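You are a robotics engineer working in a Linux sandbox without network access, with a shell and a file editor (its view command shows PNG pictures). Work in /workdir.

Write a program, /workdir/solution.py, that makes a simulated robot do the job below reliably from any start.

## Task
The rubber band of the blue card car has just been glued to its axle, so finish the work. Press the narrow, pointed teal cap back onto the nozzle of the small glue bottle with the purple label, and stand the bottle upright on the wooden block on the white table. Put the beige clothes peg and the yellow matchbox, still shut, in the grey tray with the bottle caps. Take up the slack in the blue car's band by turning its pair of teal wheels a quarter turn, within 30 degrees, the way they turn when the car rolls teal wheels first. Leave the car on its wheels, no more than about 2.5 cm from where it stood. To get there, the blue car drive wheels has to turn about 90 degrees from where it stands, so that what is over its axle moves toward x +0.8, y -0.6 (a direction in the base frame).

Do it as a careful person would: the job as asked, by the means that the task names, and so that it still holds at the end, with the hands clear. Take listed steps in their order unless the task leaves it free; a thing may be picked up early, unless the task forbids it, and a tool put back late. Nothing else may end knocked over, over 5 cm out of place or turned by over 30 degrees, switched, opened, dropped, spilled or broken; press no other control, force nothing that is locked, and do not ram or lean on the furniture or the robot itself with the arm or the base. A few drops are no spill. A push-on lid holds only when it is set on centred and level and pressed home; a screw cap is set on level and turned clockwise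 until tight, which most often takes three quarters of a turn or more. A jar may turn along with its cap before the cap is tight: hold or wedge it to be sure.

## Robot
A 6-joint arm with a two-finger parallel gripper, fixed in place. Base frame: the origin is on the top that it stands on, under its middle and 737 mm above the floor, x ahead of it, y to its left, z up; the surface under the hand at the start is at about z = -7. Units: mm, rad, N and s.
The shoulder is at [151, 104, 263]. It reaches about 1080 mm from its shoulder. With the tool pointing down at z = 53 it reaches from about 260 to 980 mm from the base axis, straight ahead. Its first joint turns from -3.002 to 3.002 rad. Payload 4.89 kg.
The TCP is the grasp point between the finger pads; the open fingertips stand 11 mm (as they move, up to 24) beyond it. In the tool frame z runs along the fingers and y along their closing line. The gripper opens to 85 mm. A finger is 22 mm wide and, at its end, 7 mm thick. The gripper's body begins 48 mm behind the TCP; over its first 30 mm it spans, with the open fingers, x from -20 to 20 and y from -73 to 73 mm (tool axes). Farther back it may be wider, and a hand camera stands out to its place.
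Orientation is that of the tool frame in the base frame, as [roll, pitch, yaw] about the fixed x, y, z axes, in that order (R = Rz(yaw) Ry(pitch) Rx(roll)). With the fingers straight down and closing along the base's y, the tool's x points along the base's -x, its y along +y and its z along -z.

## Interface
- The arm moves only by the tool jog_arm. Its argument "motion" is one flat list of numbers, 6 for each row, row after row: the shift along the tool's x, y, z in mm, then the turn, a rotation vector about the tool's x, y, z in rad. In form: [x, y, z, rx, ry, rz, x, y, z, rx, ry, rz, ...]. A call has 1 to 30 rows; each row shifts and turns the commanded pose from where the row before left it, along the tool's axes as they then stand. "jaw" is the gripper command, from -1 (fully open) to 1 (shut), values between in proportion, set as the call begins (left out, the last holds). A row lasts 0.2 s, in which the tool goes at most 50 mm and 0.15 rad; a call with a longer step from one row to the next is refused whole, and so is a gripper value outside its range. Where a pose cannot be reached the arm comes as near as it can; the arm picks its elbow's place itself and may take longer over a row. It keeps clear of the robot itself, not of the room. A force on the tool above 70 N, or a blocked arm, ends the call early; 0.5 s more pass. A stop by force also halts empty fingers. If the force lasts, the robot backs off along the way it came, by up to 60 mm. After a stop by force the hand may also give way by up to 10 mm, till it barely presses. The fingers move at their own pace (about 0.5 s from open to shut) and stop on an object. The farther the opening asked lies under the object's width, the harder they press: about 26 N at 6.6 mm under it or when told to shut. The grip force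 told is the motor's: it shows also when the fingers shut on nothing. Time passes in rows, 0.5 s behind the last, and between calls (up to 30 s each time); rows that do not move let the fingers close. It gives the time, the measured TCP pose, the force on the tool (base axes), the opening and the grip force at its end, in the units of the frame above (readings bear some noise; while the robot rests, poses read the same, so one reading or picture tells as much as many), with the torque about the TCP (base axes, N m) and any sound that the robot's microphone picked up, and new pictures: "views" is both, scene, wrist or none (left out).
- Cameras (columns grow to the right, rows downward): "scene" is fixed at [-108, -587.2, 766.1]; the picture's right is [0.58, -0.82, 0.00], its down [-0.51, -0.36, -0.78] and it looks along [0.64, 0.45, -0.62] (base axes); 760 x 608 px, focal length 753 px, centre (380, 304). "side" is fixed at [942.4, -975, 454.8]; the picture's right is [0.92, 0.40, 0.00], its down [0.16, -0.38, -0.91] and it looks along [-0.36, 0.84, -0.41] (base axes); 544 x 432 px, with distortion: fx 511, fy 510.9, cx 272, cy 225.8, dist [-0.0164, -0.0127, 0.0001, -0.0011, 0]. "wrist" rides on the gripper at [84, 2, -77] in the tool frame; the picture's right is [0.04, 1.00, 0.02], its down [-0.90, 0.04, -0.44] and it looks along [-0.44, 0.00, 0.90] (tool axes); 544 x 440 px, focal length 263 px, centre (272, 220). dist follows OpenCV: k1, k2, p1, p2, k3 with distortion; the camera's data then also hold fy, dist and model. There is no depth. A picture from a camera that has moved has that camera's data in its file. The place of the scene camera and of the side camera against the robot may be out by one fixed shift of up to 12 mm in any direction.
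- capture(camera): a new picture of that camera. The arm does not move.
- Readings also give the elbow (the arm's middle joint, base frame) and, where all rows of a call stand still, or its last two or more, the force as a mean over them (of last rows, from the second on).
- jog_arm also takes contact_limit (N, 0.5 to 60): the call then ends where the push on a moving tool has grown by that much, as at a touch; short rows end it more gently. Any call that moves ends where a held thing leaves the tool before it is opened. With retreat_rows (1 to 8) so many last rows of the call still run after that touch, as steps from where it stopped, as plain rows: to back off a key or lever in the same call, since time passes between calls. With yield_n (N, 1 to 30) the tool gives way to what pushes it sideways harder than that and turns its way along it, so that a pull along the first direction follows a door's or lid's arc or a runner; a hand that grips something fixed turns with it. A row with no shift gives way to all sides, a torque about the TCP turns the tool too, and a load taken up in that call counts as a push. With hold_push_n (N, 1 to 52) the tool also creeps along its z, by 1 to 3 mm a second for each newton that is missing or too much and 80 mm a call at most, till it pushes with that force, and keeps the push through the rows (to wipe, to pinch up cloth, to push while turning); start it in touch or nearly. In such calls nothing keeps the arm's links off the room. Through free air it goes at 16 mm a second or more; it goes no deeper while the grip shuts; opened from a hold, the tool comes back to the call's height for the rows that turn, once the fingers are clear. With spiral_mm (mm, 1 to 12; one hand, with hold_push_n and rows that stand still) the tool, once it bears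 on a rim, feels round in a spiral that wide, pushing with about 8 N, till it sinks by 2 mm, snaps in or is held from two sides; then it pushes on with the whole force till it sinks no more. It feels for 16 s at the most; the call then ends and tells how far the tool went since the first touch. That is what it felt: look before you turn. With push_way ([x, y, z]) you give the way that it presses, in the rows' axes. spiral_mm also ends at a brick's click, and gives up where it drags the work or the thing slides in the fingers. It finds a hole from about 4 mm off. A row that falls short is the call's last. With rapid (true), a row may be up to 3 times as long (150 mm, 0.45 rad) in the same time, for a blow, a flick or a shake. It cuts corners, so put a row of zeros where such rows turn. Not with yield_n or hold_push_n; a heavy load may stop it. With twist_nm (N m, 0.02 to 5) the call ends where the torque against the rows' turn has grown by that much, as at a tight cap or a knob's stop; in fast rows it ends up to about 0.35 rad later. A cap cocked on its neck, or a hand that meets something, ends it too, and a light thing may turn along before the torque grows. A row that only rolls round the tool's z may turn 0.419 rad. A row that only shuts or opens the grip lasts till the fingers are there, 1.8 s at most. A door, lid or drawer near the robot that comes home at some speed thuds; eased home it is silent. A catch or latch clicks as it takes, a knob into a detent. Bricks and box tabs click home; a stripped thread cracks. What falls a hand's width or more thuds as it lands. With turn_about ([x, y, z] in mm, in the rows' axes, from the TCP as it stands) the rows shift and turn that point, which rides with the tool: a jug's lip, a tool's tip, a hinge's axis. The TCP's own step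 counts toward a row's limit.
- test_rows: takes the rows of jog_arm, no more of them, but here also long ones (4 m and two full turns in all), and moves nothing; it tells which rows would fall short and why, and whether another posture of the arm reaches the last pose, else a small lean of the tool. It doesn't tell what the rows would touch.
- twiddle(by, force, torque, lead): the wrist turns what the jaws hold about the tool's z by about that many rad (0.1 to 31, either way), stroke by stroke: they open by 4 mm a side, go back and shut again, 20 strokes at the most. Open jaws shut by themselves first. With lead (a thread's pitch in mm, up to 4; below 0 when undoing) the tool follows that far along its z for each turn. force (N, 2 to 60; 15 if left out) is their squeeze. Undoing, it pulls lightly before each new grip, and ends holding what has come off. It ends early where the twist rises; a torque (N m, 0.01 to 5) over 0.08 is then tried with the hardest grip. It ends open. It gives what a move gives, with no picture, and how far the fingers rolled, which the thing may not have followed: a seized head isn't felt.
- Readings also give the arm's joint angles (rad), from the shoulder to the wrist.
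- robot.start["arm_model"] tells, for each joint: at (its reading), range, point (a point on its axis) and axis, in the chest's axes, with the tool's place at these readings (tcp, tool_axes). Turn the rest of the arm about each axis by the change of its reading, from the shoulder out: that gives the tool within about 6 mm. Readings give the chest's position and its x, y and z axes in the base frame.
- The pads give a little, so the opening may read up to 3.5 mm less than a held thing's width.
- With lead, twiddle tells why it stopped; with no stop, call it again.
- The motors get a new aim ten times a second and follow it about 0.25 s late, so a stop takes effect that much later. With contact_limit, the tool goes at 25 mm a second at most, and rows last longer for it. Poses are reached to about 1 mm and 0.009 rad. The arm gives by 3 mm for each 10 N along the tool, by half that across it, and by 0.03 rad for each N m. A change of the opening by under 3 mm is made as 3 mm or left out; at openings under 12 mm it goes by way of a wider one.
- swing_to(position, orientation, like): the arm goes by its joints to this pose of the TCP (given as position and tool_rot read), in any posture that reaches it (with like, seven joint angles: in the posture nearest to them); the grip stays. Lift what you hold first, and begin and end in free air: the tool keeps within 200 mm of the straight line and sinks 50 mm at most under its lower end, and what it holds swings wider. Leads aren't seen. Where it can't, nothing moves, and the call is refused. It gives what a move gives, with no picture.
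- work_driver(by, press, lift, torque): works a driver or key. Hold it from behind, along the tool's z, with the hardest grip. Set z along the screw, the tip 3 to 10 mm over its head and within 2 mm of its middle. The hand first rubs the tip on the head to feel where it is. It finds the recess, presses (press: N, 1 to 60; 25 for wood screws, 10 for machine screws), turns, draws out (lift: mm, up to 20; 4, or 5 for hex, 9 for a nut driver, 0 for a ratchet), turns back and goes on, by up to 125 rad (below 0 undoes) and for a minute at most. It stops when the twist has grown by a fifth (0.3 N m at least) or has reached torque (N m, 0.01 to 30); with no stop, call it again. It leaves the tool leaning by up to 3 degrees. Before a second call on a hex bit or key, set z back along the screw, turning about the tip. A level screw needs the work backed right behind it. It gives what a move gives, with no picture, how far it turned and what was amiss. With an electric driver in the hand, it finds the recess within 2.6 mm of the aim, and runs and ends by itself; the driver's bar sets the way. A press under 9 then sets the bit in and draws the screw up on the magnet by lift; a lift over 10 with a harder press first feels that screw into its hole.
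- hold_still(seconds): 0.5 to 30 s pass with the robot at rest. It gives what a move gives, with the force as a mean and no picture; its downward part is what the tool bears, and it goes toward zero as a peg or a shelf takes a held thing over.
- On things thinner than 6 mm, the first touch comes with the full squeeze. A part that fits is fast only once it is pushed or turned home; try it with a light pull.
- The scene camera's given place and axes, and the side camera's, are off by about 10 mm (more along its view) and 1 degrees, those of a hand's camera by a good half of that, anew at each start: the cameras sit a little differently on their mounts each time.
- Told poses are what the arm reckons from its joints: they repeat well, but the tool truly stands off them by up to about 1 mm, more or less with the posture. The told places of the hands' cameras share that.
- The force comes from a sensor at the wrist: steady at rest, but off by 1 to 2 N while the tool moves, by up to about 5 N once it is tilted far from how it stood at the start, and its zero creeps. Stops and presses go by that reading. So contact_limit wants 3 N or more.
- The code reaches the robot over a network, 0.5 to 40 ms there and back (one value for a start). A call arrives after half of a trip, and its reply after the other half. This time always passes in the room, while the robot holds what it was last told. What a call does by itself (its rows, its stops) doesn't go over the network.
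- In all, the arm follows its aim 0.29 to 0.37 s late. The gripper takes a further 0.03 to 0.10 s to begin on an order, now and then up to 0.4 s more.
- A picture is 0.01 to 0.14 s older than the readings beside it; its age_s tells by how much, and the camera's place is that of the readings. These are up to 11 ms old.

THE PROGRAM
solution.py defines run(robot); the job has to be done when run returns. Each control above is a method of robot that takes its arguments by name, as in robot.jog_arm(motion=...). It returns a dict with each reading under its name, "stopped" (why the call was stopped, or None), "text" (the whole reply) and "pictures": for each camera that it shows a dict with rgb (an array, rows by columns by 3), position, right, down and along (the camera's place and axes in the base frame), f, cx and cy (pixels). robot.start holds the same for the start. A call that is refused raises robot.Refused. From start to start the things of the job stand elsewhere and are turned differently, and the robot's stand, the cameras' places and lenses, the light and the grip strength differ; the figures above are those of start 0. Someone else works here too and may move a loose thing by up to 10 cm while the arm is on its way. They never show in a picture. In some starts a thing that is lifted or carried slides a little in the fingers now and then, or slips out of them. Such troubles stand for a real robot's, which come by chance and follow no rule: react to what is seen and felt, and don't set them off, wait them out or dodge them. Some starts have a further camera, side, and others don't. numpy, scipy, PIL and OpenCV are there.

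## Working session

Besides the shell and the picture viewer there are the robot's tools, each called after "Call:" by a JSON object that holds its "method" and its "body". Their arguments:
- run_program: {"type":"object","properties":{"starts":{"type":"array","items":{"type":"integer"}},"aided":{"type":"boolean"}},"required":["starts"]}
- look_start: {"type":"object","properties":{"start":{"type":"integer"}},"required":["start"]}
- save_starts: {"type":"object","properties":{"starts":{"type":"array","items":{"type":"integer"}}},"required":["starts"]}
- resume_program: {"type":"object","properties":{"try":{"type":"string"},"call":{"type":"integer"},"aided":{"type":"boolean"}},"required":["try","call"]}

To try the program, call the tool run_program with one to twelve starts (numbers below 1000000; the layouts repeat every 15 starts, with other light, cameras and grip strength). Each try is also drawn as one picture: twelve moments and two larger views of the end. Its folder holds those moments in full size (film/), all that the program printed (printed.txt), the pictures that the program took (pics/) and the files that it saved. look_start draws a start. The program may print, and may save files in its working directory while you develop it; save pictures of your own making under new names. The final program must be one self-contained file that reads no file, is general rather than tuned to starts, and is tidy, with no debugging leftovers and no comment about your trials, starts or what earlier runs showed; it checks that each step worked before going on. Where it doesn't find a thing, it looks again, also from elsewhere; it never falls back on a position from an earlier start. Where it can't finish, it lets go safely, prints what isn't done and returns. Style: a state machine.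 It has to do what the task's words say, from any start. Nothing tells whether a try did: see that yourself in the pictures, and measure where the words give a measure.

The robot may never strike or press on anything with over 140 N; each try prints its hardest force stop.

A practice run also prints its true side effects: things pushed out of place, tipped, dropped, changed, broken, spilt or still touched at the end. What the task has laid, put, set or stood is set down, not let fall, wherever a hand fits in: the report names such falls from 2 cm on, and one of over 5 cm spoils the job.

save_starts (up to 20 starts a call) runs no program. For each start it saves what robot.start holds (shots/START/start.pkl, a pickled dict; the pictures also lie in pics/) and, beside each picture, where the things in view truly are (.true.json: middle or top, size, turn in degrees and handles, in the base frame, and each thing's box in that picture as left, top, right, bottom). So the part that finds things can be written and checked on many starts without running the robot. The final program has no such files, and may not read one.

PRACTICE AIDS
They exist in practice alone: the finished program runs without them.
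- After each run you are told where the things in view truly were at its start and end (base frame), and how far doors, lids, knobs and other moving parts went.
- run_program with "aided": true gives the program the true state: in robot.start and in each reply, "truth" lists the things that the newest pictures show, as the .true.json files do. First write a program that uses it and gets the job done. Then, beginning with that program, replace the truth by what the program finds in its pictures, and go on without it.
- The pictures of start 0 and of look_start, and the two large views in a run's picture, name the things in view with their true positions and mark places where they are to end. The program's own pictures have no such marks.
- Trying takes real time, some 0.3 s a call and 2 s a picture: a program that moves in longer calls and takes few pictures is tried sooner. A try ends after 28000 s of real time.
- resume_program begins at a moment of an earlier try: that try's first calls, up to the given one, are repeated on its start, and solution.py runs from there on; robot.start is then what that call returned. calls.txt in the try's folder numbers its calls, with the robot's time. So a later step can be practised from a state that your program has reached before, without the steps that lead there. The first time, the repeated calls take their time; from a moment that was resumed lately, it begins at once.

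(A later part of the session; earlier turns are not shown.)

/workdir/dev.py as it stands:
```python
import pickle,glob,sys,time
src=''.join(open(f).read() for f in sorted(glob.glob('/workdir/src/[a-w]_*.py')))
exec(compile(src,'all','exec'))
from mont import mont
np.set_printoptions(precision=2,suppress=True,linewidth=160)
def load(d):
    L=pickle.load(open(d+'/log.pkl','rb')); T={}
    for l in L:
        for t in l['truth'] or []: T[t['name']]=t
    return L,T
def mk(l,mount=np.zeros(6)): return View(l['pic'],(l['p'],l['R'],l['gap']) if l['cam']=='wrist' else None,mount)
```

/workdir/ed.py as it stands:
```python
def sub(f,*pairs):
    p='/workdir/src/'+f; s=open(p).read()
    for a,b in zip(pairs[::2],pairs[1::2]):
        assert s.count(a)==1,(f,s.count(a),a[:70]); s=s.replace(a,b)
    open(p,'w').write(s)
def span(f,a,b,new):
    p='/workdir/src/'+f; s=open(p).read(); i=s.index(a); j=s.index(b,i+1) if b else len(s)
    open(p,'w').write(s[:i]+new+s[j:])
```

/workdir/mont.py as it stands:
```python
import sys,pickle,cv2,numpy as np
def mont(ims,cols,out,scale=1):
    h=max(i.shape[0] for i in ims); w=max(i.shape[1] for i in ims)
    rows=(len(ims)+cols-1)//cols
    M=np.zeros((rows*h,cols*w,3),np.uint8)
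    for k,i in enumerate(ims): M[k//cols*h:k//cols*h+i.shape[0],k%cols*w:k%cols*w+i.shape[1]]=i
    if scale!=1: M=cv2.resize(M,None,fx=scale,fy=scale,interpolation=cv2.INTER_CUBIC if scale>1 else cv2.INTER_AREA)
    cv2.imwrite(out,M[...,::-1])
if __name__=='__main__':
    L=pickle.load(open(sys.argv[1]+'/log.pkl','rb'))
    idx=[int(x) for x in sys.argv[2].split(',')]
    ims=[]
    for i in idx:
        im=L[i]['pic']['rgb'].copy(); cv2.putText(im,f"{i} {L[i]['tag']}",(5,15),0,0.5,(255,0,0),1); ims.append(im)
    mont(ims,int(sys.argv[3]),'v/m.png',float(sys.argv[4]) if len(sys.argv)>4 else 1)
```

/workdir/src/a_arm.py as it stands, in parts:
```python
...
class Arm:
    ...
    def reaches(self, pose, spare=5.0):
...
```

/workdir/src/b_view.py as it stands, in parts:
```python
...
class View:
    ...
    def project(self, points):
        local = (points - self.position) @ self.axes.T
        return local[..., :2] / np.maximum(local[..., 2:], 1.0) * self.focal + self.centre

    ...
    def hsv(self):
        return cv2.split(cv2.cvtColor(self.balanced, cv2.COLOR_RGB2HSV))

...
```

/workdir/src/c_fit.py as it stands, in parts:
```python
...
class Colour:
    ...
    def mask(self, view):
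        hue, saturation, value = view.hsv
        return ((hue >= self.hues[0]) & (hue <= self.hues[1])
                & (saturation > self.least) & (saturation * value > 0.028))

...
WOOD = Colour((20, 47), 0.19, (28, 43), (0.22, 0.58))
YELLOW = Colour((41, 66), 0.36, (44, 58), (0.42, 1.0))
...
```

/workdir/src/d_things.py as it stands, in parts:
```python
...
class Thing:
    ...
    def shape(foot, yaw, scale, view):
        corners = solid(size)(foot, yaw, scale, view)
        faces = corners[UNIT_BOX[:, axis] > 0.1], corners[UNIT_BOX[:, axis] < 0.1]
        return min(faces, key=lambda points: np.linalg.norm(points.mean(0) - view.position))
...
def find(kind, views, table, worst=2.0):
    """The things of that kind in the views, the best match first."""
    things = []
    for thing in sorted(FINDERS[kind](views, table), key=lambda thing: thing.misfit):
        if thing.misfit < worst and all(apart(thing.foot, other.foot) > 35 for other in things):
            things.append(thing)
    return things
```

Call:
{"method": "run_program", "body": {"starts": [1,0,3], "aided": true}}

```text
start 1: the program ran to its end; ended at 131 s after 64 calls; force stops 0; side effects: none; picture: runs/011_start1/film.png
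truly, at the start (base frame, mm): instant glue bottle middle [329.0, -340.0, 29.0], turned -114.0 degrees; wooden block top top [505.0, -427.0, 18.0], turned -37.0 degrees; beige clothes peg middle [533.0, -129.0, 2.0], turned -169.0 degrees; cap tray middle [323.0, 388.0, 7.0], turned 117.0 degrees; matchbox middle [711.0, -437.0, 4.0], turned 16.0 degrees; blue car drive wheels middle [449.0, -111.0, 11.0], turned to 0.0 degrees (shut 0.0, open 360.0); pierced orange bottle cap middle [403.0, 112.0, 3.0], turned -45.0 degrees; rubber band car middle [419.0, -87.0, 13.0], turned -43.0 degrees; blue car front wheels middle [390.0, -62.0, 11.0], turned to 0.0 degrees (shut 0.0, open 360.0); rubber band middle [437.0, -96.0, 13.0]; pierced green bottle cap middle [451.0, 168.0, 3.0], turned -13.0 degrees; wheel and axle middle [331.0, 117.0, 28.0], turned -43.0 degrees; wheel and axle middle [368.0, 172.0, 28.0], turned -13.0 degrees; jaw of the beige clothes peg middle [529.0, -121.0, 2.0], turned to -0.0 degrees (shut 0.0, open 20.0); reed sleeve middle [292.0, 181.0, 0.0], turned 42.0 degrees; reed sleeve middle [274.0, 161.0, 0.0], turned -120.0 degrees
truly, at the end (base frame, mm): instant glue bottle middle [329.0, -340.0, 29.0], turned -114.0 degrees; wooden block top top [505.0, -427.0, 18.0], turned -37.0 degrees; beige clothes peg middle [533.0, -129.0, 2.0], turned -169.0 degrees; cap tray middle [323.0, 388.0, 7.0], turned 117.0 degrees; matchbox middle [711.0, -437.0, 4.0], turned 16.0 degrees; blue car drive wheels middle [449.0, -111.0, 11.0], turned to 0.0 degrees (shut 0.0, open 360.0); instant glue cap middle [323.0, -243.0, 11.0], turned -95.0 degrees; matchstick middle [468.0, -297.0, -2.0], turned -67.0 degrees; wooden block middle [505.0, -427.0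, 7.0], turned -43.0 degrees; rubber band car middle [419.0, -87.0, 13.0], turned -43.0 degrees; rubber band middle [437.0, -96.0, 13.0]; blue car front wheels middle [390.0, -62.0, 11.0], turned to 0.0 degrees (shut 0.0, open 360.0); matchstick middle [540.0, -223.0, -2.0], turned -43.0 degrees; matchstick middle [589.0, -310.0, -2.0], turned -99.0 degrees; jaw of the beige clothes peg middle [529.0, -121.0, 2.0], turned to -0.0 degrees (shut 0.0, open 20.0)
truly, parts that move: blue car drive wheels turns from 0 (shut) to 360 (open) degrees: 0 at the start, 0 to 0 on the way, 0 at the end; blue car front wheels turns from 0 (shut) to 360 (open) degrees: 0 at the start, 0 to 0 on the way, 0 at the end; jaw of the beige clothes peg turns from 0 (shut) to 20 (open) degrees: -0 at the start, -0 to -0 on the way, -0 at the end; matchbox tray slides from 0 (shut) to 41 (open) mm: 0 at the start, 0 to 0 on the way, 0 at the end
 row 1 (row 1: the arm would meet the robot's body; short by 12.0 mm and 0.122 rad)
joints allow a turn about the tool's z of: [4.712, -1.222]
chest position: [0.2, 0.1, 262.7]
chest axes: [[1.0, 0.0, 0.0], [0.0, 1.0, 0.0], [0.0, 0.0, 1.0]]
Could not set the cap on the nozzle: the arm did not get where it was sent
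[91] let_go()
[92] seat_cap()
  [100|17] inspect(block, [ 505.2 -427.    -3.2]) -> T([ 505.  -427.    -3.2] y138 s0.918 m0.76 w63.4)
MOVE P([ 195.6 -358.2  199.4] y4 p0.55) P([ 215.4 -347.8  193.9] y-10 p0.55) t: 110.1
position: [215.4, -347.8, 193.9]
tool_rot: [3.134, 0.552, 2.969]
ft_force: [1.5, -0.2, -0.2]
moment: [0.05, 0.17, -0.02]
finger_gap: 85.1
grasp_force: 0.1
joint angles: [-1.899, -0.197, 0.0, 2.527, 2.225, 1.028, -1.758]
elbow: [92.9, 77.1, 680.0]
out of reach, approached as far as the arm can: row 1 (row 1: the arm would meet the robot's body; short by 12.0 mm and 0.122 rad)
joints allow a turn about the tool's z of: [0.175, -1.222]
chest position: [0.2, 0.1, 262.7]
chest axes: [[1.0, 0.0, 0.0], [0.0, 1.0, 0.0], [0.0, 0.0, 1.0]]
Could not set the cap on the nozzle: the arm did not get where it was sent
[110] let_go()
[111] seat_cap()
  [119|20] inspect(block, [ 505.  -427.    -3.2]) -> T([ 505.2 -427.    -3.2] y138 s0.921 m0.75 w63.6)
MOVE P([ 195.6 -358.2  199.4] y4 p0.55) P([ 215.7 -346.   194.2] y-10 p0.55) t: 129.7
position: [215.7, -346.0, 194.2]
tool_rot: [3.141, 0.551, 2.972]
ft_force: [2.2, 0.1, -0.3]
moment: [0.01, 0.23, -0.06]
finger_gap: 85.1
grasp_force: 0.0
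joint angles: [-1.901, -0.208, 0.0, 2.534, 2.229, 1.026, -1.758]
elbow: [95.0, 81.2, 679.0]
out of reach, approached as far as the arm can: row 1 (row 1: the arm would meet the robot's body; short by 12.0 mm and 0.122 rad)
joints allow a turn about the tool's z of: [4.712, -1.222]
chest position: [0.2, 0.1, 262.7]
chest axes: [[1.0, 0.0, 0.0], [0.0, 1.0, 0.0], [0.0, 0.0, 1.0]]
Could not set the cap on the nozzle: the arm did not get where it was sent
[130] let_go()
Traceback (most recent call last):
  File "solution.py", line 1579, in run
    try: job.run()
         ~~~~~~~^^
  File "solution.py", line 1299, in run
    state = steps[state]()
  File "solution.py", line 1551, in g
    try: r=f(self,*a,**k)
           ~^^^^^^^^^^^^^
  File "solution.py", line 1391, in press_cap
    pose = Pose.of_tips(self.cap_top, self.cap_top[2], 0.0, arm.pose.yaw)
                                      ~~~~~~~~~~~~^^^
TypeError: 'NoneType' object is not subscriptable

cpu 18 pics 21

start 0: the program ran to its end; ended at 931 s after 458 calls; force stops 0; side effects: none; picture: runs/011_start0/film.png
truly, at the start (base frame, mm): instant glue bottle middle [530.0, -457.0, 26.0], turned 66.0 degrees; wooden block top top [600.0, -426.0, 15.0], turned -34.0 degrees; beige clothes peg middle [948.0, -374.0, -2.0], turned -146.0 degrees; cap tray middle [427.0, 400.0, 3.0], turned 137.0 degrees; matchbox middle [696.0, -196.0, 1.0], turned -161.0 degrees; blue car drive wheels middle [524.0, -103.0, 7.0], turned to -0.0 degrees (shut 0.0, open 360.0); matchstick middle [553.0, -302.0, -6.0], turned -59.0 degrees; matchstick middle [663.0, -267.0, -6.0], turned -66.0 degrees; matchstick middle [695.0, -274.0, -6.0], turned -25.0 degrees; matchbox tray middle [696.0,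 -196.0, -2.0], slid to 0.0 (shut 0.0, open 42.0); wooden block middle [600.0, -426.0, 4.0], turned -40.0 degrees; instant glue cap middle [386.0, -262.0, 7.0], turned -79.0 degrees; rubber band middle [511.0, -88.0, 10.0]; rubber band car middle [492.0, -79.0, 10.0], turned -40.0 degrees; blue car front wheels middle [460.0, -56.0, 8.0], turned to -0.0 degrees (shut 0.0, open 360.0); rubber band middle [752.0, -91.0, -6.0]
truly, at the end (base frame, mm): instant glue bottle middle [600.0, -424.0, 47.0], turned 121.0 degrees; wooden block top top [600.0, -426.0, 15.0], turned -34.0 degrees; beige clothes peg middle [389.0, 422.0, 2.0], turned 138.0 degrees; cap tray middle [438.0, 400.0, 3.0], turned 141.0 degrees; matchbox middle [480.0, 368.0, 4.0], turned 88.0 degrees; blue car drive wheels middle [540.0, -116.0, 7.0], turned to 84.6 degrees (shut 0.0, open 360.0); rubber band car middle [508.0, -92.0, 10.0], turned -40.0 degrees; rubber band middle [527.0, -101.0, 10.0]; blue car front wheels middle [476.0, -68.0, 8.0], turned to 79.9 degrees (shut 0.0, open 360.0); pierced orange bottle cap middle [467.0, 122.0, -1.0], turned -87.0 degrees; matchstick middle [553.0, -302.0, -6.0], turned -59.0 degrees; matchstick middle [663.0, -267.0, -6.0], turned -66.0 degrees; rubber band middle [752.0, -91.0, -6.0]; wheel and axle middle [390.0, 127.0, 25.0], turned -40.0 degrees; pierced green bottle cap middle [519.0, 167.0, -1.0], turned -56.0 degrees; matchstick middle [695.0, -274.0, -6.0], turned -25.0 degrees
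truly, parts that move: blue car drive wheels turns from 0 (shut) to 360 (open) degrees: -0 at the start, -0 to 85.5 on the way, 84.6 at the end; matchbox tray slides from 0 (shut) to 42 (open) mm: 0 at the start, 0 to 0 on the way, 0 at the end; blue car front wheels turns from 0 (shut) to 360 (open) degrees: -0 at the start, -0 to 80.8 on the way, 79.9 at the end; glue gun switch slides from 0 (shut) to 12 (open) mm: 0 at the start, 0 to 0 on the way, 0 at the end; glue gun trigger slides from 0 (shut) to 11 (open) mm: -0 at the start, -0 to -0 on the way, -0 at the end; jaw of the beige clothes peg turns from 0 (shut) to 20 (open) degrees: -0 at the start, -0 to 1.9 on the way, -0 at the end; jaw of the red clothes peg turns from 0 (shut) to 20 (open) degrees: -0 at the start, -0 to -0 on the way, -0 at the end; yellow car front wheels turns from 0 (shut) to 360 (open) degrees: -0 at the start, -0 to -0 on the way, -0 at the end
3 w119.6)
  [730|91] spot_in_tray(L(matchbox g35.4)) -> ([467.4 357.3  -2.8], 1.74, 0.90)
  [747|91] push(T([437.9 326.3  -2.8] y0 s0.957 m0.00 w28.7), [-3. -6.  0.], [467.4 357.3  -2.8]) -> None
  [757|91] push(T([505.9 385.3  -2.8] y0 s0.957 m0.00 w28.7), [2. 6. 0.], [467.4 357.3  -2.8]) -> None
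  [765|93] inspect(tray, [425.9 398.3  -6.8]) -> T([427.8 401.4  -6.8] y-41 s0.957 m1.03 w119.6)
  [765|93] spot_in_tray(L(matchbox g35.4)) -> ([472.3 363.4  -2.8], 1.64, 0.50)
  [782|93] push(T([444.8 328.4  -2.8] y0 s0.957 m0.00 w28.7), [-6. -3.  0.], [472.3 363.4  -2.8]) -> None
  [794|93] push(T([508.8 390.4  -2.8] y0 s0.957 m0.00 w28.7), [1. 6. 0.], [472.3 363.4  -2.8]) -> None
  [802|95] inspect(tray, [427.8 401.4  -6.8]) -> T([434.1 402.7  -6.8] y-39 s0.957 m0.99 w119.6)
  [802|95] spot_in_tray(L(matchbox g35.4)) -> ([480.1 360.2  -2.8], 0.88, -0.90)
  [814|97] inspect(matchbox, [439.7 403.   -2.8]) -> T([448.  404.9  -6.5] y32 s1.042 m1.99 w38.6)
  [814|97] plan_grasp -> (P([438.4 396.6  21.4] y41 p0.60), 60.33, 38.56)
  [818|98] confirm_unmoved(matchbox, 6.14) -> None
  [827|98] grasp(matchbox, T([448.  404.9  -6.5] y32 s1.042 m1.99 w38.6)) -> None at [438.4 396.6  22.5] F[-0.9  0.8  1.8] g35.7 
  [827] set_aside()
    [841|98] touch_down(P([ 633.3 -118.8   22.2] y71 p0.60)) -> -3.29 at [ 632.7 -119.3   18.9] F[-0.1 -0.7  0.9] g35.7 
  [852|100] inspect(matchbox, [ 636.8 -107.4  -10.1]) -> T([ 636.5 -106.2   -6.9] y71 s0.955 m0.73 w35.3)
  [852|100] plan_grasp -> (P([ 636.5 -106.2   19. ] y-109 p-0.00), 53.34, 35.34)
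  [855|101] confirm_unmoved(matchbox, 4.41) -> None
  [863|101] grasp(matchbox, T([ 636.5 -106.2   -6.9] y71 s0.955 m0.73 w35.3)) -> None at [ 636.7 -106.3   19.3] F[-0.9 -0.3  0.1] g35.7 
  [863|101] spot_in_tray(L(matchbox g35.7)) -> ([480.1 367.7  -2.8], 1.54, -0.50)
  [877|102] confirm_unmoved(tray, 6.40) -> None
  [882|102] touch_down(P([480.1 367.7  23.4] y88 p0.01)) -> -0.22 at [480.5 367.4  23.2] F[0.  0.3 0.6] g35.7 
[885] wind()
  [895|104] inspect(car, [492.4 -79.3  -6.8]) -> T([492.2 -78.5  -6.8] y-39 s0.943 m0.65 w39.6)
  [895|104] plan_grasp -> (P([496.9 -82.3  23.2] y-39 p-0.00), 57.60, 39.60)
  [899|105] confirm_unmoved(car, 8.59) -> None
  [907|105] grasp(car, T([492.2 -78.5  -6.8] y-39 s0.943 m0.65 w39.6)) -> None at [496.5 -82.4  23.8] F[-0.6 -0.4 -0. ] g40.5 
[920] wind()
  [928|107] inspect(car, [508.1 -91.8  -7.1]) -> T([508.1 -91.4  -6.8] y-39 s0.943 m0.63 w39.6)
Not done: put the matchbox in the tray
cpu 129 pics 107

start 3: the program ran to its end; ended at 545 s after 275 calls; force stops 0; side effects: none; picture: runs/011_start3/film.png
truly, at the start (base frame, mm): instant glue bottle middle [591.0, -150.0, 33.0], turned 2.0 degrees; wooden block top top [961.0, -50.0, 21.0], turned 0.0 degrees; beige clothes peg middle [1012.0, 411.0, 2.0], turned -53.0 degrees; cap tray middle [277.0, 581.0, 8.0], turned -16.0 degrees; matchbox middle [820.0, 264.0, 5.0], turned 58.0 degrees; blue car drive wheels middle [692.0, 201.0, 13.0], turned to -0.0 degrees (shut 0.0, open 360.0); instant glue cap middle [657.0, -18.0, 13.0], turned -10.0 degrees
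truly, at the end (base frame, mm): instant glue bottle middle [960.0, -50.0, 57.0], turned -25.0 degrees; wooden block top top [962.0, -50.0, 21.0], turned 0.0 degrees; beige clothes peg middle [247.0, 595.0, 7.0], turned 157.0 degrees; cap tray middle [278.0, 581.0, 8.0], turned -16.0 degrees; matchbox middle [317.0, 575.0, 9.0], turned 51.0 degrees; blue car drive wheels middle [714.0, 200.0, 13.0], turned to 80.9 degrees (shut 0.0, open 360.0); rubber band car middle [669.0, 202.0, 15.0], turned -6.0 degrees; rubber band middle [692.0, 205.0, 15.0]; blue car front wheels middle [625.0, 204.0, 13.0], turned to 76.4 degrees (shut 0.0, open 360.0); matchstick middle [846.0, 130.0, -2.0], turned 66.0 degrees; pierced orange bottle cap middle [508.0, 380.0, 3.0], turned -5.0 degrees; rubber band middle [895.0, 353.0, -2.0]; wheel and axle middle [426.0, 330.0, 32.0], turned -6.0 degrees; matchstick middle [946.0, 206.0, -2.0], turned -67.0 degrees; matchstick middle [925.0, 89.0, -2.0], turned -21.0 degrees; card offcut middle [392.0, 222.0, -2.0], turned 126.0 degrees
truly, parts that move: blue car drive wheels turns from 0 (shut) to 360 (open) degrees: -0 at the start, -0.1 to 81.2 on the way, 80.9 at the end; blue car front wheels turns from 0 (shut) to 360 (open) degrees: -0 at the start, -0.2 to 76.6 on the way, 76.4 at the end; matchbox tray slides from 0 (shut) to 47 (open) mm: 0 at the start, 0 to 0 on the way, 0 at the end; jaw of the beige clothes peg turns from 0 (shut) to 20 (open) degrees: -0 at the start, -0 to -0 on the way, -0 at the end; yellow car front wheels turns from 0 (shut) to 360 (open) degrees: -0 at the start, -0 to -0 on the way, -0 at the end; glue gun switch slides from 0 (shut) to 14 (open) mm: 0 at the start, 0 to 0 on the way, 0 at the end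; yellow car drive wheels turns from 0 (shut) to 360 (open) degrees: -0 at the start, -0 to -0 on the way, -0 at the end; glue gun trigger slides from 0 (shut) to 12 (open) mm: -0 at the start, -0 to -0 on the way, -0 at the end
ay: a move was stopped: stopped in row 6: the held thing left the tool; the commanded pose is now the measured one
[361] let_go()
[363] stow(peg)
  [372|43] inspect(tray, [278.6 579.7  -3.3]) -> T([278.8 580.6  -3.3] y-16 s1.067 m1.06 w133.3)
  [372|43] spot_in_tray(L(matchbox g39.5)) -> ([309.8 574.1   0.7], 1.95, 6.69)
  [388|45] inspect(peg, [651.3 153.1  -3.3]) -> T([667.1  71.1  -3.3] y23 s1.032 m0.54 w15.0)
  [395|47] inspect(peg, [667.1  71.1  -3.3]) -> T([667.   71.4  -3.3] y23 s1.037 m0.50 w15.0)
  [395|47] plan_grasp -> (P([671.7  73.3  23.6] y23 p-0.00), 33.03, 15.03)
  [400|48] confirm_unmoved(peg, 4.05) -> None
  [407|48] grasp(peg, T([667.   71.4  -3.3] y23 s1.037 m0.50 w15.0)) -> None at [671.6  73.5  23.9] F[ 0.4 -0.3  1.3] g16.4 
  [407|48] spot_in_tray(L(peg g16.4)) -> ([243.8 590.6   0.7], 2.73, 3.70)
  [421|49] confirm_unmoved(tray, 9.90) -> None
  [427|49] touch_down(P([239.2 592.6  27.9] y156 p0.01)) -> 0.49 at [239.7 592.6  28.4] F[0.1 0.3 1.4] g16.4 
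[430] stow(peg)
  [437|51] inspect(tray, [278.8 580.6  -3.3]) -> T([278.7 579.9  -3.3] y-16 s1.067 m1.06 w133.3)
[437] stow(matchbox)
  [443|53] inspect(tray, [278.7 579.9  -3.3]) -> T([278.5 580.2  -3.3] y-17 s1.067 m1.04 w133.3)
  [443|53] spot_in_tray(L(matchbox g39.5)) -> ([314.  569.2   0.7], 1.94, 4.89)
  [459|55] inspect(matchbox, [823.1 260.3  -3.3]) -> T([820.  264.4  -3.4] y58 s1.060 m0.82 w39.2)
  [459|55] plan_grasp -> (P([820.  264.4  22.2] y58 p-0.00), 57.20, 39.20)
  [464|56] confirm_unmoved(matchbox, 9.49) -> None
  [472|56] grasp(matchbox, T([820.  264.4  -3.4] y58 s1.060 m0.82 w39.2)) -> None at [820.1 264.5  22.6] F[0.6 0.3 0.6] g39.2 
  [472|56] spot_in_tray(L(matchbox g39.2)) -> ([317.  573.7   0.7], 0.89, 4.89)
  [485|57] confirm_unmoved(tray, 9.90) -> None
  [491|57] touch_down(P([317.1 573.8  26.7] y51 p-0.01)) -> 0.20 at [317.4 574.9  26.9] F[0.9 0.6 1. ] g39.2 
[493] stow(matchbox)
  [500|59] inspect(tray, [278.5 580.2  -3.3]) -> T([278.6 581.1  -3.3] y-16 s1.067 m1.04 w133.3)
[500] wind()
  [511|61] inspect(car, [647.9 203.3  -3.3]) -> T([647.6 203.2  -3.3] y-5 s1.052 m0.64 w44.2)
  [511|61] plan_grasp -> (P([653.6 202.6  26. ] y-5 p-0.00), 62.17, 44.17)
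  [514|62] confirm_unmoved(car, 14.23) -> None
  [522|62] grasp(car, T([647.6 203.2  -3.3] y-5 s1.052 m0.64 w44.2)) -> None at [653.1 203.3  26.7] F[-0.  -0.2  1.4] g44.8 
[534] wind()
  [542|64] inspect(car, [669.5 201.9  -3.7]) -> T([669.3 202.1  -3.3] y-5 s1.050 m0.58 w44.1)
The job is done.
cpu 78 pics 64
```

```bash
cd /workdir
grep -v "confirm_unmoved\|inspect(tray.*T(\| grasp(" runs/011_start0/printed.txt | sed -n 4,75p | cut -c1-140; echo; grep -v "confirm_unmoved\|inspect(tray.*T(" runs/011_start3/printed.txt | sed -n 5,42p | cut -c1-150
```

```text
[67] seat_cap()
  [82|14] inspect(block, [ 584.  -408.1   -6.8]) -> T([ 600.  -425.5   -6.8] y141 s0.952 m0.69 w65.7)
  [89|16] inspect(bottle, [ 527.  -471.7   -6.8]) -> T([ 530.6 -458.1   -6.5] y0 s0.967 m0.93 w21.3)
  [97|18] inspect(cap, [ 376.9 -275.    -6.8]) -> T([ 386.7 -261.7   -6.8] y0 s0.934 m0.52 w14.9)
  [97|18] plan_grasp -> (P([ 385.5 -259.6   22.3] y-60 p0.10), 34.95, 14.95)
  [117|21] inspect(bottle, [ 530.6 -458.1   -6.5]) -> T([ 530.8 -458.4   -6.5] y0 s0.959 m0.78 w21.1)
  [128|21] touch_down(P([ 529.1 -455.9   63.6] y-56 p0.10)) -> 4.46 at [ 529.4 -456.7   68.1] F[-0.6  0.   0.3] g14.3 
[136|21] touch_down(P([ 530.8 -458.4   90.5] y-56 p0.00)) -> 1.18 at [ 530.7 -458.1   91.7] F[-0.7  0.6  0.7] g0.0 
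[158|21] press_cap() -> State.STAND_BOTTLE at [ 531.  -458.   131.4] F[-0.7  0.3 -0.4] g0.0 ['heard: snap']
[158] stand_bottle()
  [165|23] inspect(block, [ 600.  -425.5   -6.8]) -> T([ 599.9 -425.2   -6.8] y141 s0.955 m0.65 w65.9)
  [172|25] inspect(bottle, [ 530.8 -458.4   -6.5]) -> T([ 531.5 -459.6   -6.5] y0 s0.963 m0.79 w21.2)
  [172|25] plan_grasp -> (P([ 531.5 -459.6   31.4] y-105 p-0.00), 41.18, 21.18)
  [193|27] touch_down(P([ 600.  -425.2   51.9] y-49 p0.00)) -> 0.76 at [ 600.5 -424.8   52.7] F[-0.1 -0.2  0.4] g21.1 
[197] stand_bottle()
  [203|29] inspect(block, [ 599.9 -425.2   -6.8]) -> T([ 600.1 -425.7   -6.8] y141 s0.955 m0.56 w65.9)
  [210|31] inspect(bottle, [ 600.5 -424.8   15. ]) -> T([ 599.6 -424.2   17. ] y0 s0.930 m0.78 w20.5)
[210] stow(peg)
  [222|33] spot_in_tray(L(matchbox g35.4)) -> ([454.3 378.2  -2.8], 0.96, -1.70)
  [237|33] push(T([446.3 337.7  -2.8] y0 s0.957 m0.00 w28.7), [-5. -7.  0.], [454.3 378.2  -2.8]) -> None
  [248|33] push(T([492.3 379.7  -2.8] y0 s0.957 m0.00 w28.7), [11.  2.  0.], [454.3 378.2  -2.8]) -> None
  [259|33] push(T([405.3 381.7  -2.8] y0 s0.957 m0.00 w28.7), [-3. -2.  0.], [454.3 378.2  -2.8]) -> None
  [269|33] push(T([445.3 417.7  -2.8] y0 s0.957 m0.00 w28.7), [-4.  8.  0.], [454.3 378.2  -2.8]) -> None
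  [277|35] spot_in_tray(L(matchbox g35.4)) -> ([452.8 380.8  -2.8], 0.96, 7.49)
  [295|37] inspect(peg, [ 938.9 -351.1   -6.8]) -> T([ 945.8 -369.6   -6.8] y-145 s0.928 m0.70 w13.5)
  [295|37] plan_grasp -> (P([ 928.  -377.    22.3] y0 p0.30), 49.35, 13.45)
  [311] set_aside()
    [325|38] touch_down(P([ 429.7 -196.    22.5] y30 p0.31)) -> -0.16 at [ 429.8 -196.4   22.3] F[-0.2 -0.3 -0.2] g13.9 
  [335|40] inspect(peg, [ 445.5 -187.2   -7. ]) -> T([ 448.3 -185.1   -6.8] y-150 s0.945 m0.67 w13.7)
  [335|40] plan_grasp -> (P([ 444.  -187.6   20.1] y30 p-0.00), 31.70, 13.70)
Could not put the peg in the tray: the peg has moved
[340] let_go()
[342] stow(peg)
  [353|43] spot_in_tray(L(matchbox g35.4)) -> ([452.6 380.9  -2.8], 0.96, 7.09)
  [368|45] inspect(peg, [ 448.3 -185.1   -6.8]) -> T([ 401.5 -146.8   -6.8] y-165 s0.953 m0.56 w13.8)
  [375|47] inspect(peg, [ 401.5 -146.8   -6.8]) -> T([ 401.4 -146.9   -6.8] y-165 s0.945 m0.62 w13.7)
  [375|47] plan_grasp -> (P([ 396.5 -148.2   20.1] y-165 p-0.00), 31.70, 13.70)
  [387|48] spot_in_tray(L(peg g15.0)) -> ([403.1 415.4  -2.8], 2.40, 3.89)
  [410|49] touch_down(P([399.3 418.9  24.2] y138 p-0.00)) -> -0.22 at [399.1 418.9  24. ] F[-0.2 -0.2  0.8] g15.0 
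[412] stow(peg)
[420] stow(matchbox)
  [426|53] spot_in_tray(L(matchbox g35.4)) -> ([457.1 374.8  -2.8], 0.31, 5.10)
  [441|55] inspect(matchbox, [ 695.9 -194.9   -6.8]) -> T([ 696.3 -194.9   -6.9] y19 s0.956 m0.70 w35.4)
  [441|55] plan_grasp -> (P([ 696.3 -194.9   19. ] y19 p-0.00), 53.36, 35.36)
  [454|56] spot_in_tray(L(matchbox g35.7)) -> ([457.1 376.3  -2.8], 0.31, 5.89)
  [472|57] touch_down(P([457.3 376.4  23.7] y18 p-0.01)) -> -0.08 at [457.1 376.   23.6] F[-0.2 -0.1  1.2] g35.7 
[475] stow(matchbox)
  [482|59] spot_in_tray(L(matchbox g35.4)) -> ([398.6 416.   -2.8], 0.83, -5.10)
  [493|59] push(T([402.1 380.   -2.8] y0 s0.957 m0.00 w28.7), [  3. -13.   0.], [398.6 416.   -2.8]) -> None
  [500|59] push(T([359.1 418.   -2.8] y0 s0.957 m0.00 w28.7), [-10.   0.   0.], [398.6 416.   -2.8]) -> None
  [507|59] push(T([441.1 429.   -2.8] y0 s0.957 m0.00 w28.7), [6. 4. 0.], [398.6 416.   -2.8]) -> None
  [514|59] push(T([404.1 460.   -2.8] y0 s0.957 m0.00 w28.7), [0. 8. 0.], [398.6 416.   -2.8]) -> None
  [522|61] spot_in_tray(L(matchbox g35.4)) -> ([396.  413.   -2.8], 0.83, -5.10)
  [534|61] push(T([402.5 380.   -2.8] y0 s0.957 m0.00 w28.7), [  0. -16.   0.], [396.  413.   -2.8]) -> None
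  [542|61] push(T([358.5 419.   -2.8] y0 s0.957 m0.00 w28.7), [-12.  -2.   0.], [396.  413.   -2.8]) -> None
  [548|61] push(T([440.5 429.   -2.8] y0 s0.957 m0.00 w28.7), [4. 1. 0.], [396.  413.   -2.8]) -> None
  [555|61] push(T([404.5 461.   -2.8] y0 s0.957 m0.00 w28.7), [1. 3. 0.], [396.  413.   -2.8]) -> None
  [563|63] spot_in_tray(L(matchbox g35.4)) -> ([399.  418.9  -2.8], 0.83, -5.10)
  [575|63] push(T([403.5 379.9  -2.8] y0 s0.957 m0.00 w28.7), [  2. -10.   0.], [399.  418.9  -2.8]) -> None
  [582|63] push(T([358.5 417.9  -2.8] y0 s0.957 m0.00 w28.7), [-9.  3.  0.], [399.  418.9  -2.8]) -> None
  [589|63] push(T([440.5 428.9  -2.8] y0 s0.957 m0.00 w28.7), [9. 2. 0.], [399.  418.9  -2.8]) -> None
  [596|63] push(T([404.5 460.9  -2.8] y0 s0.957 m0.00 w28.7), [4. 9. 0.], [399.  418.9  -2.8]) -> None
  [604|65] spot_in_tray(L(matchbox g35.4)) -> ([398.9 419.   -2.8], 0.83, -5.10)
  [615|67] inspect(matchbox, [456.9 375.9  -2.9]) -> None
Could not put the matchbox in the tray: the matchbox is nowhere to be seen
[664] let_go()
[665] stow(matchbox)
  [676|89] spot_in_tray(L(matchbox g35.4)) -> ([478.7 348.   -2.8], 0.83, -1.70)
  [692|89] push(T([441.7 331.5  -2.8] y0 s0.957 m0.00 w28.7), [-6. -7.  0.], [478.7 348.   -2.8]) -> None
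  [702|89] push(T([442.7 379.5  -2.8] y0 s0.957 m0.00 w28.7), [-4.  3.  0.], [478.7 348.   -2.8]) -> None
  [712|89] push(T([504.7 383.5  -2.8] y0 s0.957 m0.00 w28.7), [2. 2. 0.], [478.7 348.   -2.8]) -> None
  [722|89] push(T([470.7 388.5  -2.8] y0 s0.957 m0.00 w28.7), [1. 8. 0.], [478.7 348.   -2.8]) -> None

  [79|14] inspect(block, [962.3 -50.1  -3.3]) -> T([961.2 -49.7  -3.3] y174 s1.059 m0.67 w73.0)
  [88|16] inspect(bottle, [ 592.5 -151.6   -3.3]) -> T([ 592.5 -150.5   -2.9] y0 s1.067 m1.13 w23.5)
  [96|18] inspect(cap, [657.8 -18.5  -3.3]) -> T([657.4 -18.4  -3.3] y0 s1.033 m0.44 w16.5)
  [96|18] plan_grasp -> (P([657.4 -18.4  24.8] y-75 p-0.00), 36.53, 16.53)
  [107|19] grasp(cap, T([657.4 -18.4  -3.3] y0 s1.033 m0.44 w16.5)) -> None at [657.1 -18.6  24.1] F[0.1 0.3 0.3] g16.8 
  [116|21] inspect(bottle, [ 592.5 -150.5   -2.9]) -> T([ 592.7 -150.8   -3. ] y0 s1.058 m0.96 w23.3)
  [127|21] touch_down(P([ 592.8 -150.9   69.9] y-30 p0.00)) -> 4.92 at [ 593.  -150.7   74.8] F[0.3 0.5 1. ] g16.4 
[135|21] touch_down(P([ 592.7 -150.8  101.7] y-30 p0.00)) -> 1.60 at [ 593.2 -150.9  103.3] F[0.3 0.5 0.4] g0.0 
[161|21] press_cap() -> State.STAND_BOTTLE at [ 592.8 -151.8  142.7] F[-0.4  0.4 -0.1] g0.0 ['heard: snap']
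[161] stand_bottle()
  [170|23] inspect(block, [961.2 -49.7  -3.3]) -> T([960.9 -50.   -3.3] y174 s1.060 m0.68 w73.1)
  [179|25] inspect(bottle, [ 592.7 -150.8   -3. ]) -> T([ 593.4 -150.7   -2.9] y0 s1.063 m0.99 w23.4)
  [179|25] plan_grasp -> (P([ 591.1 -151.3   35.8] y15 p0.10), 43.38, 23.38)
  [193|26] grasp(bottle, T([ 593.4 -150.7   -2.9] y0 s1.063 m0.99 w23.4)) -> None at [ 590.6 -151.9   36. ] F[0.  1.2 0.9] g23.2 
  [204|27] touch_down(P([958.  -49.4  58.9] y-12 p0.11)) -> 0.60 at [958.  -49.4  59.5] F[ 0.4 -0.1  1.3] g23.2 
[207] stand_bottle()
  [215|29] inspect(block, [960.9 -50.   -3.3]) -> T([961.6 -50.1  -3.4] y174 s1.060 m0.69 w73.1)
  [222|31] inspect(bottle, [961.  -50.   20.6]) -> T([959.8 -49.8  23.6] y0 s0.999 m0.72 w22.0)
[222] stow(peg)
  [234|33] spot_in_tray(L(matchbox g39.3)) -> ([310.  570.7   0.7], 1.15, -1.70)
  [250|33] push(T([330.  532.2   0.7] y0 s1.063 m0.00 w31.9), [ 6. -8.  0.], [310.  570.7   0.7]) -> None
  [260|33] push(T([267.  555.2   0.7] y0 s1.063 m0.00 w31.9), [-9.  0.  0.], [310.  570.7   0.7]) -> None
  [270|33] push(T([354.  595.2   0.7] y0 s1.063 m0.00 w31.9), [6. 3. 0.], [310.  570.7   0.7]) -> None
  [282|33] push(T([290.  611.2   0.7] y0 s1.063 m0.00 w31.9), [-6.  6.  0.], [310.  570.7   0.7]) -> None
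  [289|35] spot_in_tray(L(matchbox g39.5)) -> ([309.6 574.7   0.7], 1.95, 6.89)
  [304|37] inspect(peg, [1014.   422.6   -3.3]) -> T([1008.7  409.2   -3.3] y-54 s1.022 m0.62 w14.8)
  [304|37] plan_grasp -> (P([1001.   400.8   25. ] y-8 p0.70), 52.92, 14.82)
  [318|38] grasp(peg, T([1008.7  409.2   -3.3] y-54 s1.022 m0.62 w14.8)) -> None at [1000.8  400.5   25.3] F[0.8 0.4 0.8] g15.5 
  [318] set_aside()
    [330|38] touch_down(P([698.   97.7  25.3] y82 p0.70)) -> 0.63 at [698.7  97.7  25.9] F[-1.1  4.3  3.4] g15.5 
  [341|40] inspect(peg, [699.6 104.3  -2.7]) -> T([698.9  95.6  -3.3] y82 s1.035 m0.60 w15.0)
  [341|40] plan_grasp -> (P([699.6 100.5  23.6] y82 p-0.00), 33.00, 15.00)
  [354|41] grasp(peg, T([698.9  95.6  -3.3] y82 s1.035 m0.60 w15.0)) -> None at [699.5 100.7  23.4] F[0.2 0.9 0.5] g16.4 
  [354|41] spot_in_tray(L(peg g16.4)) -> ([246.6 591.2   0.7], 2.60, 3.70)
MOVE P([242.1 593.9  53.4] y149 p-0.01) P([651.3 153.1 105.6] y89 p-0.00) t: 360.6
position: [651.3, 153.1, 105.6]
tool_rot: [3.142, -0.002, -1.581]
ft_force: [0.5, 0.8, -0.4]
```

```bash
cd /workdir && ls runs/011_start1/film runs/009_start1/film | head -40; python3 - <<'EOF'
from dev import *
a=cv2.imread('runs/011_start1/film.png'); b=cv2.imread('runs/009_start1/film.png'); print(a.shape)
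ims=[]
for d in ('runs/011_start0','runs/011_start3'):
    R=pickle.load(open(d+'/room.pkl','rb')); h=R['h']
    im=cv2.applyColorMap(np.clip(h.astype(int)*1.5,0,255).astype(np.uint8),cv2.COLORMAP_TURBO); im[h==0]=255; ims.append(im[::-1,:,::-1])
H=a.shape[0]
top=np.hstack(ims); w=top.shape[1]
def r(x): return cv2.resize(x,(w,int(x.shape[0]*w/x.shape[1])),interpolation=cv2.INTER_AREA)
cv2.imwrite('v/t.png',np.vstack([top[...,::-1],r(a[int(H*.6):]),r(b[int(H*.6):])]))
EOF
```

```text
runs/009_start1/film:
00_0s.png
01_8s.png
02_8s.png
03_13s.png
04_21s.png
05_27s.png
06_27s.png
07_39s.png
08_45s.png
09_56s.png
10_56s.png
11_59s.png

runs/011_start1/film:
00_0s.png
01_13s.png
02_21s.png
03_39s.png
04_44s.png
05_74s.png
06_80s.png
07_95s.png
08_103s.png
09_115s.png
10_123s.png
11_131s.png
(1000, 1280, 3)
```

View /workdir/v/t.png

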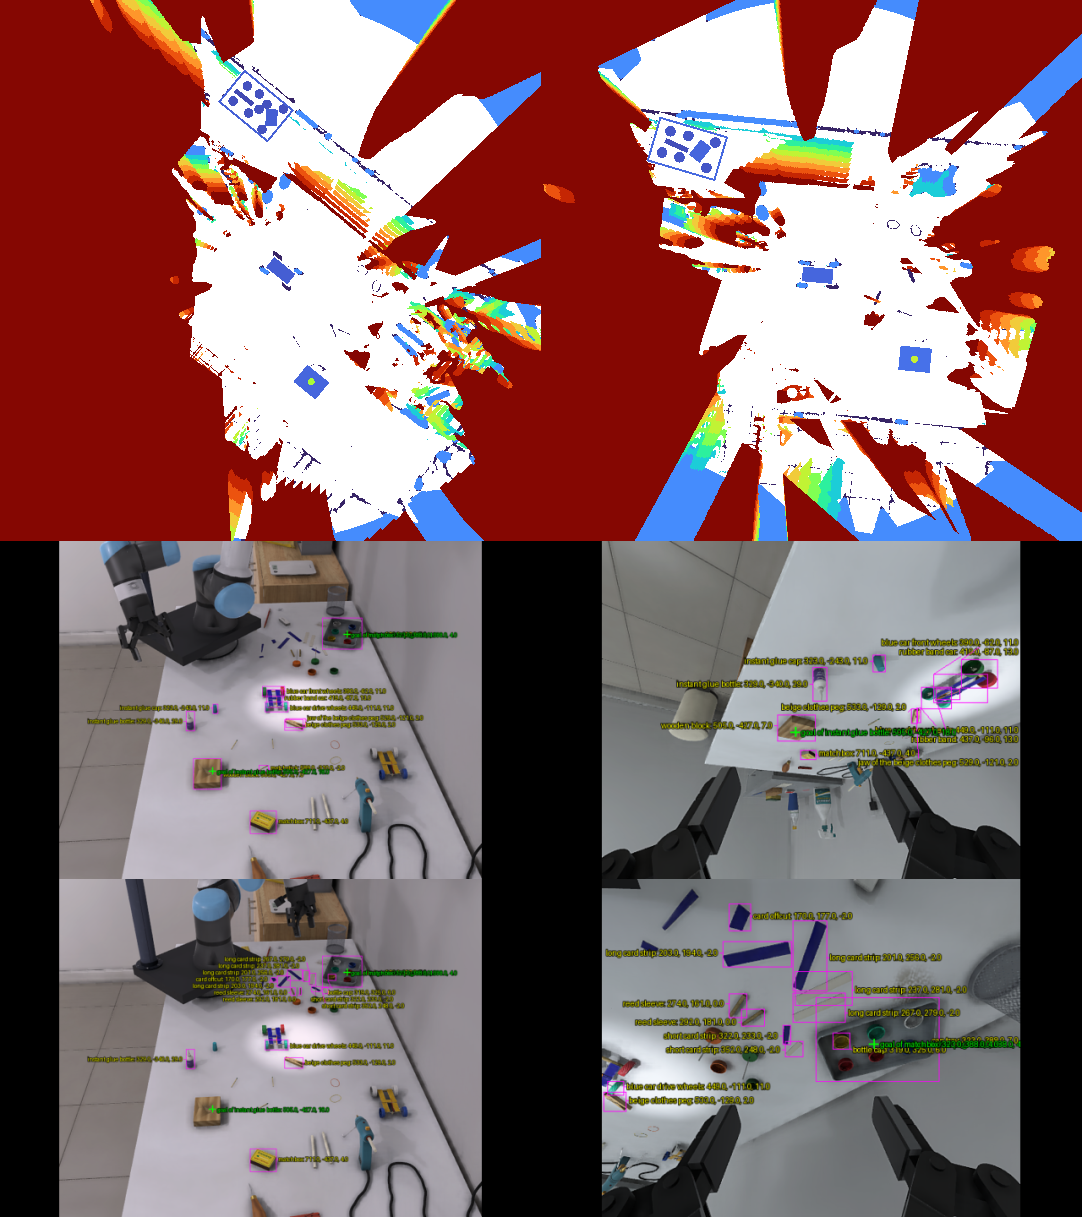

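```bash
cd /workdir && python3 - <<'EOF'
from dev import *
d='runs/011_start0'
L,T=load(d); m=np.load(d+'/mount.npy'); ims=[];ms=[];hs=[]
for i in (57,58,65,66,95,96):
    v=mk(L[i],m); t=[t for t in L[i]['truth'] if t['name']=='matchbox'][0]; c=v.project(np.array(t['centre'])).astype(int)
    sl=np.s_[c[1]-60:c[1]+60,c[0]-60:c[0]+60]
    ims.append(np.clip(v.balanced*190,0,255).astype(np.uint8)[sl]); M=YELLOW.mask(v)
    ms.append((np.dstack([M,M&(v.hsv[2]>.6),WOOD.mask(v)])*255).astype(np.uint8)[sl])
    print(i,t['centre'],t['tilt'],[(round(f.misfit,2),f.fallen) for f in find('matchbox',[v],-2.8,9)])
mont(ims+ms,6,'v/t.png',2)
EOF
```

```text
57 [457.0, 376.0, 4.0] 0 [(5.5, False)]
58 [457.0, 376.0, 4.0] 0 [(6.4, False)]
65 [457.0, 376.0, 4.0] 0 [(5.9, False)]
66 [457.0, 376.0, 4.0] 0 [(0.57, False)]
95 [450.0, 403.0, 4.0] 0 [(1.67, False), (3.04, False)]
96 [450.0, 403.0, 4.0] 0 [(1.69, False)]
```

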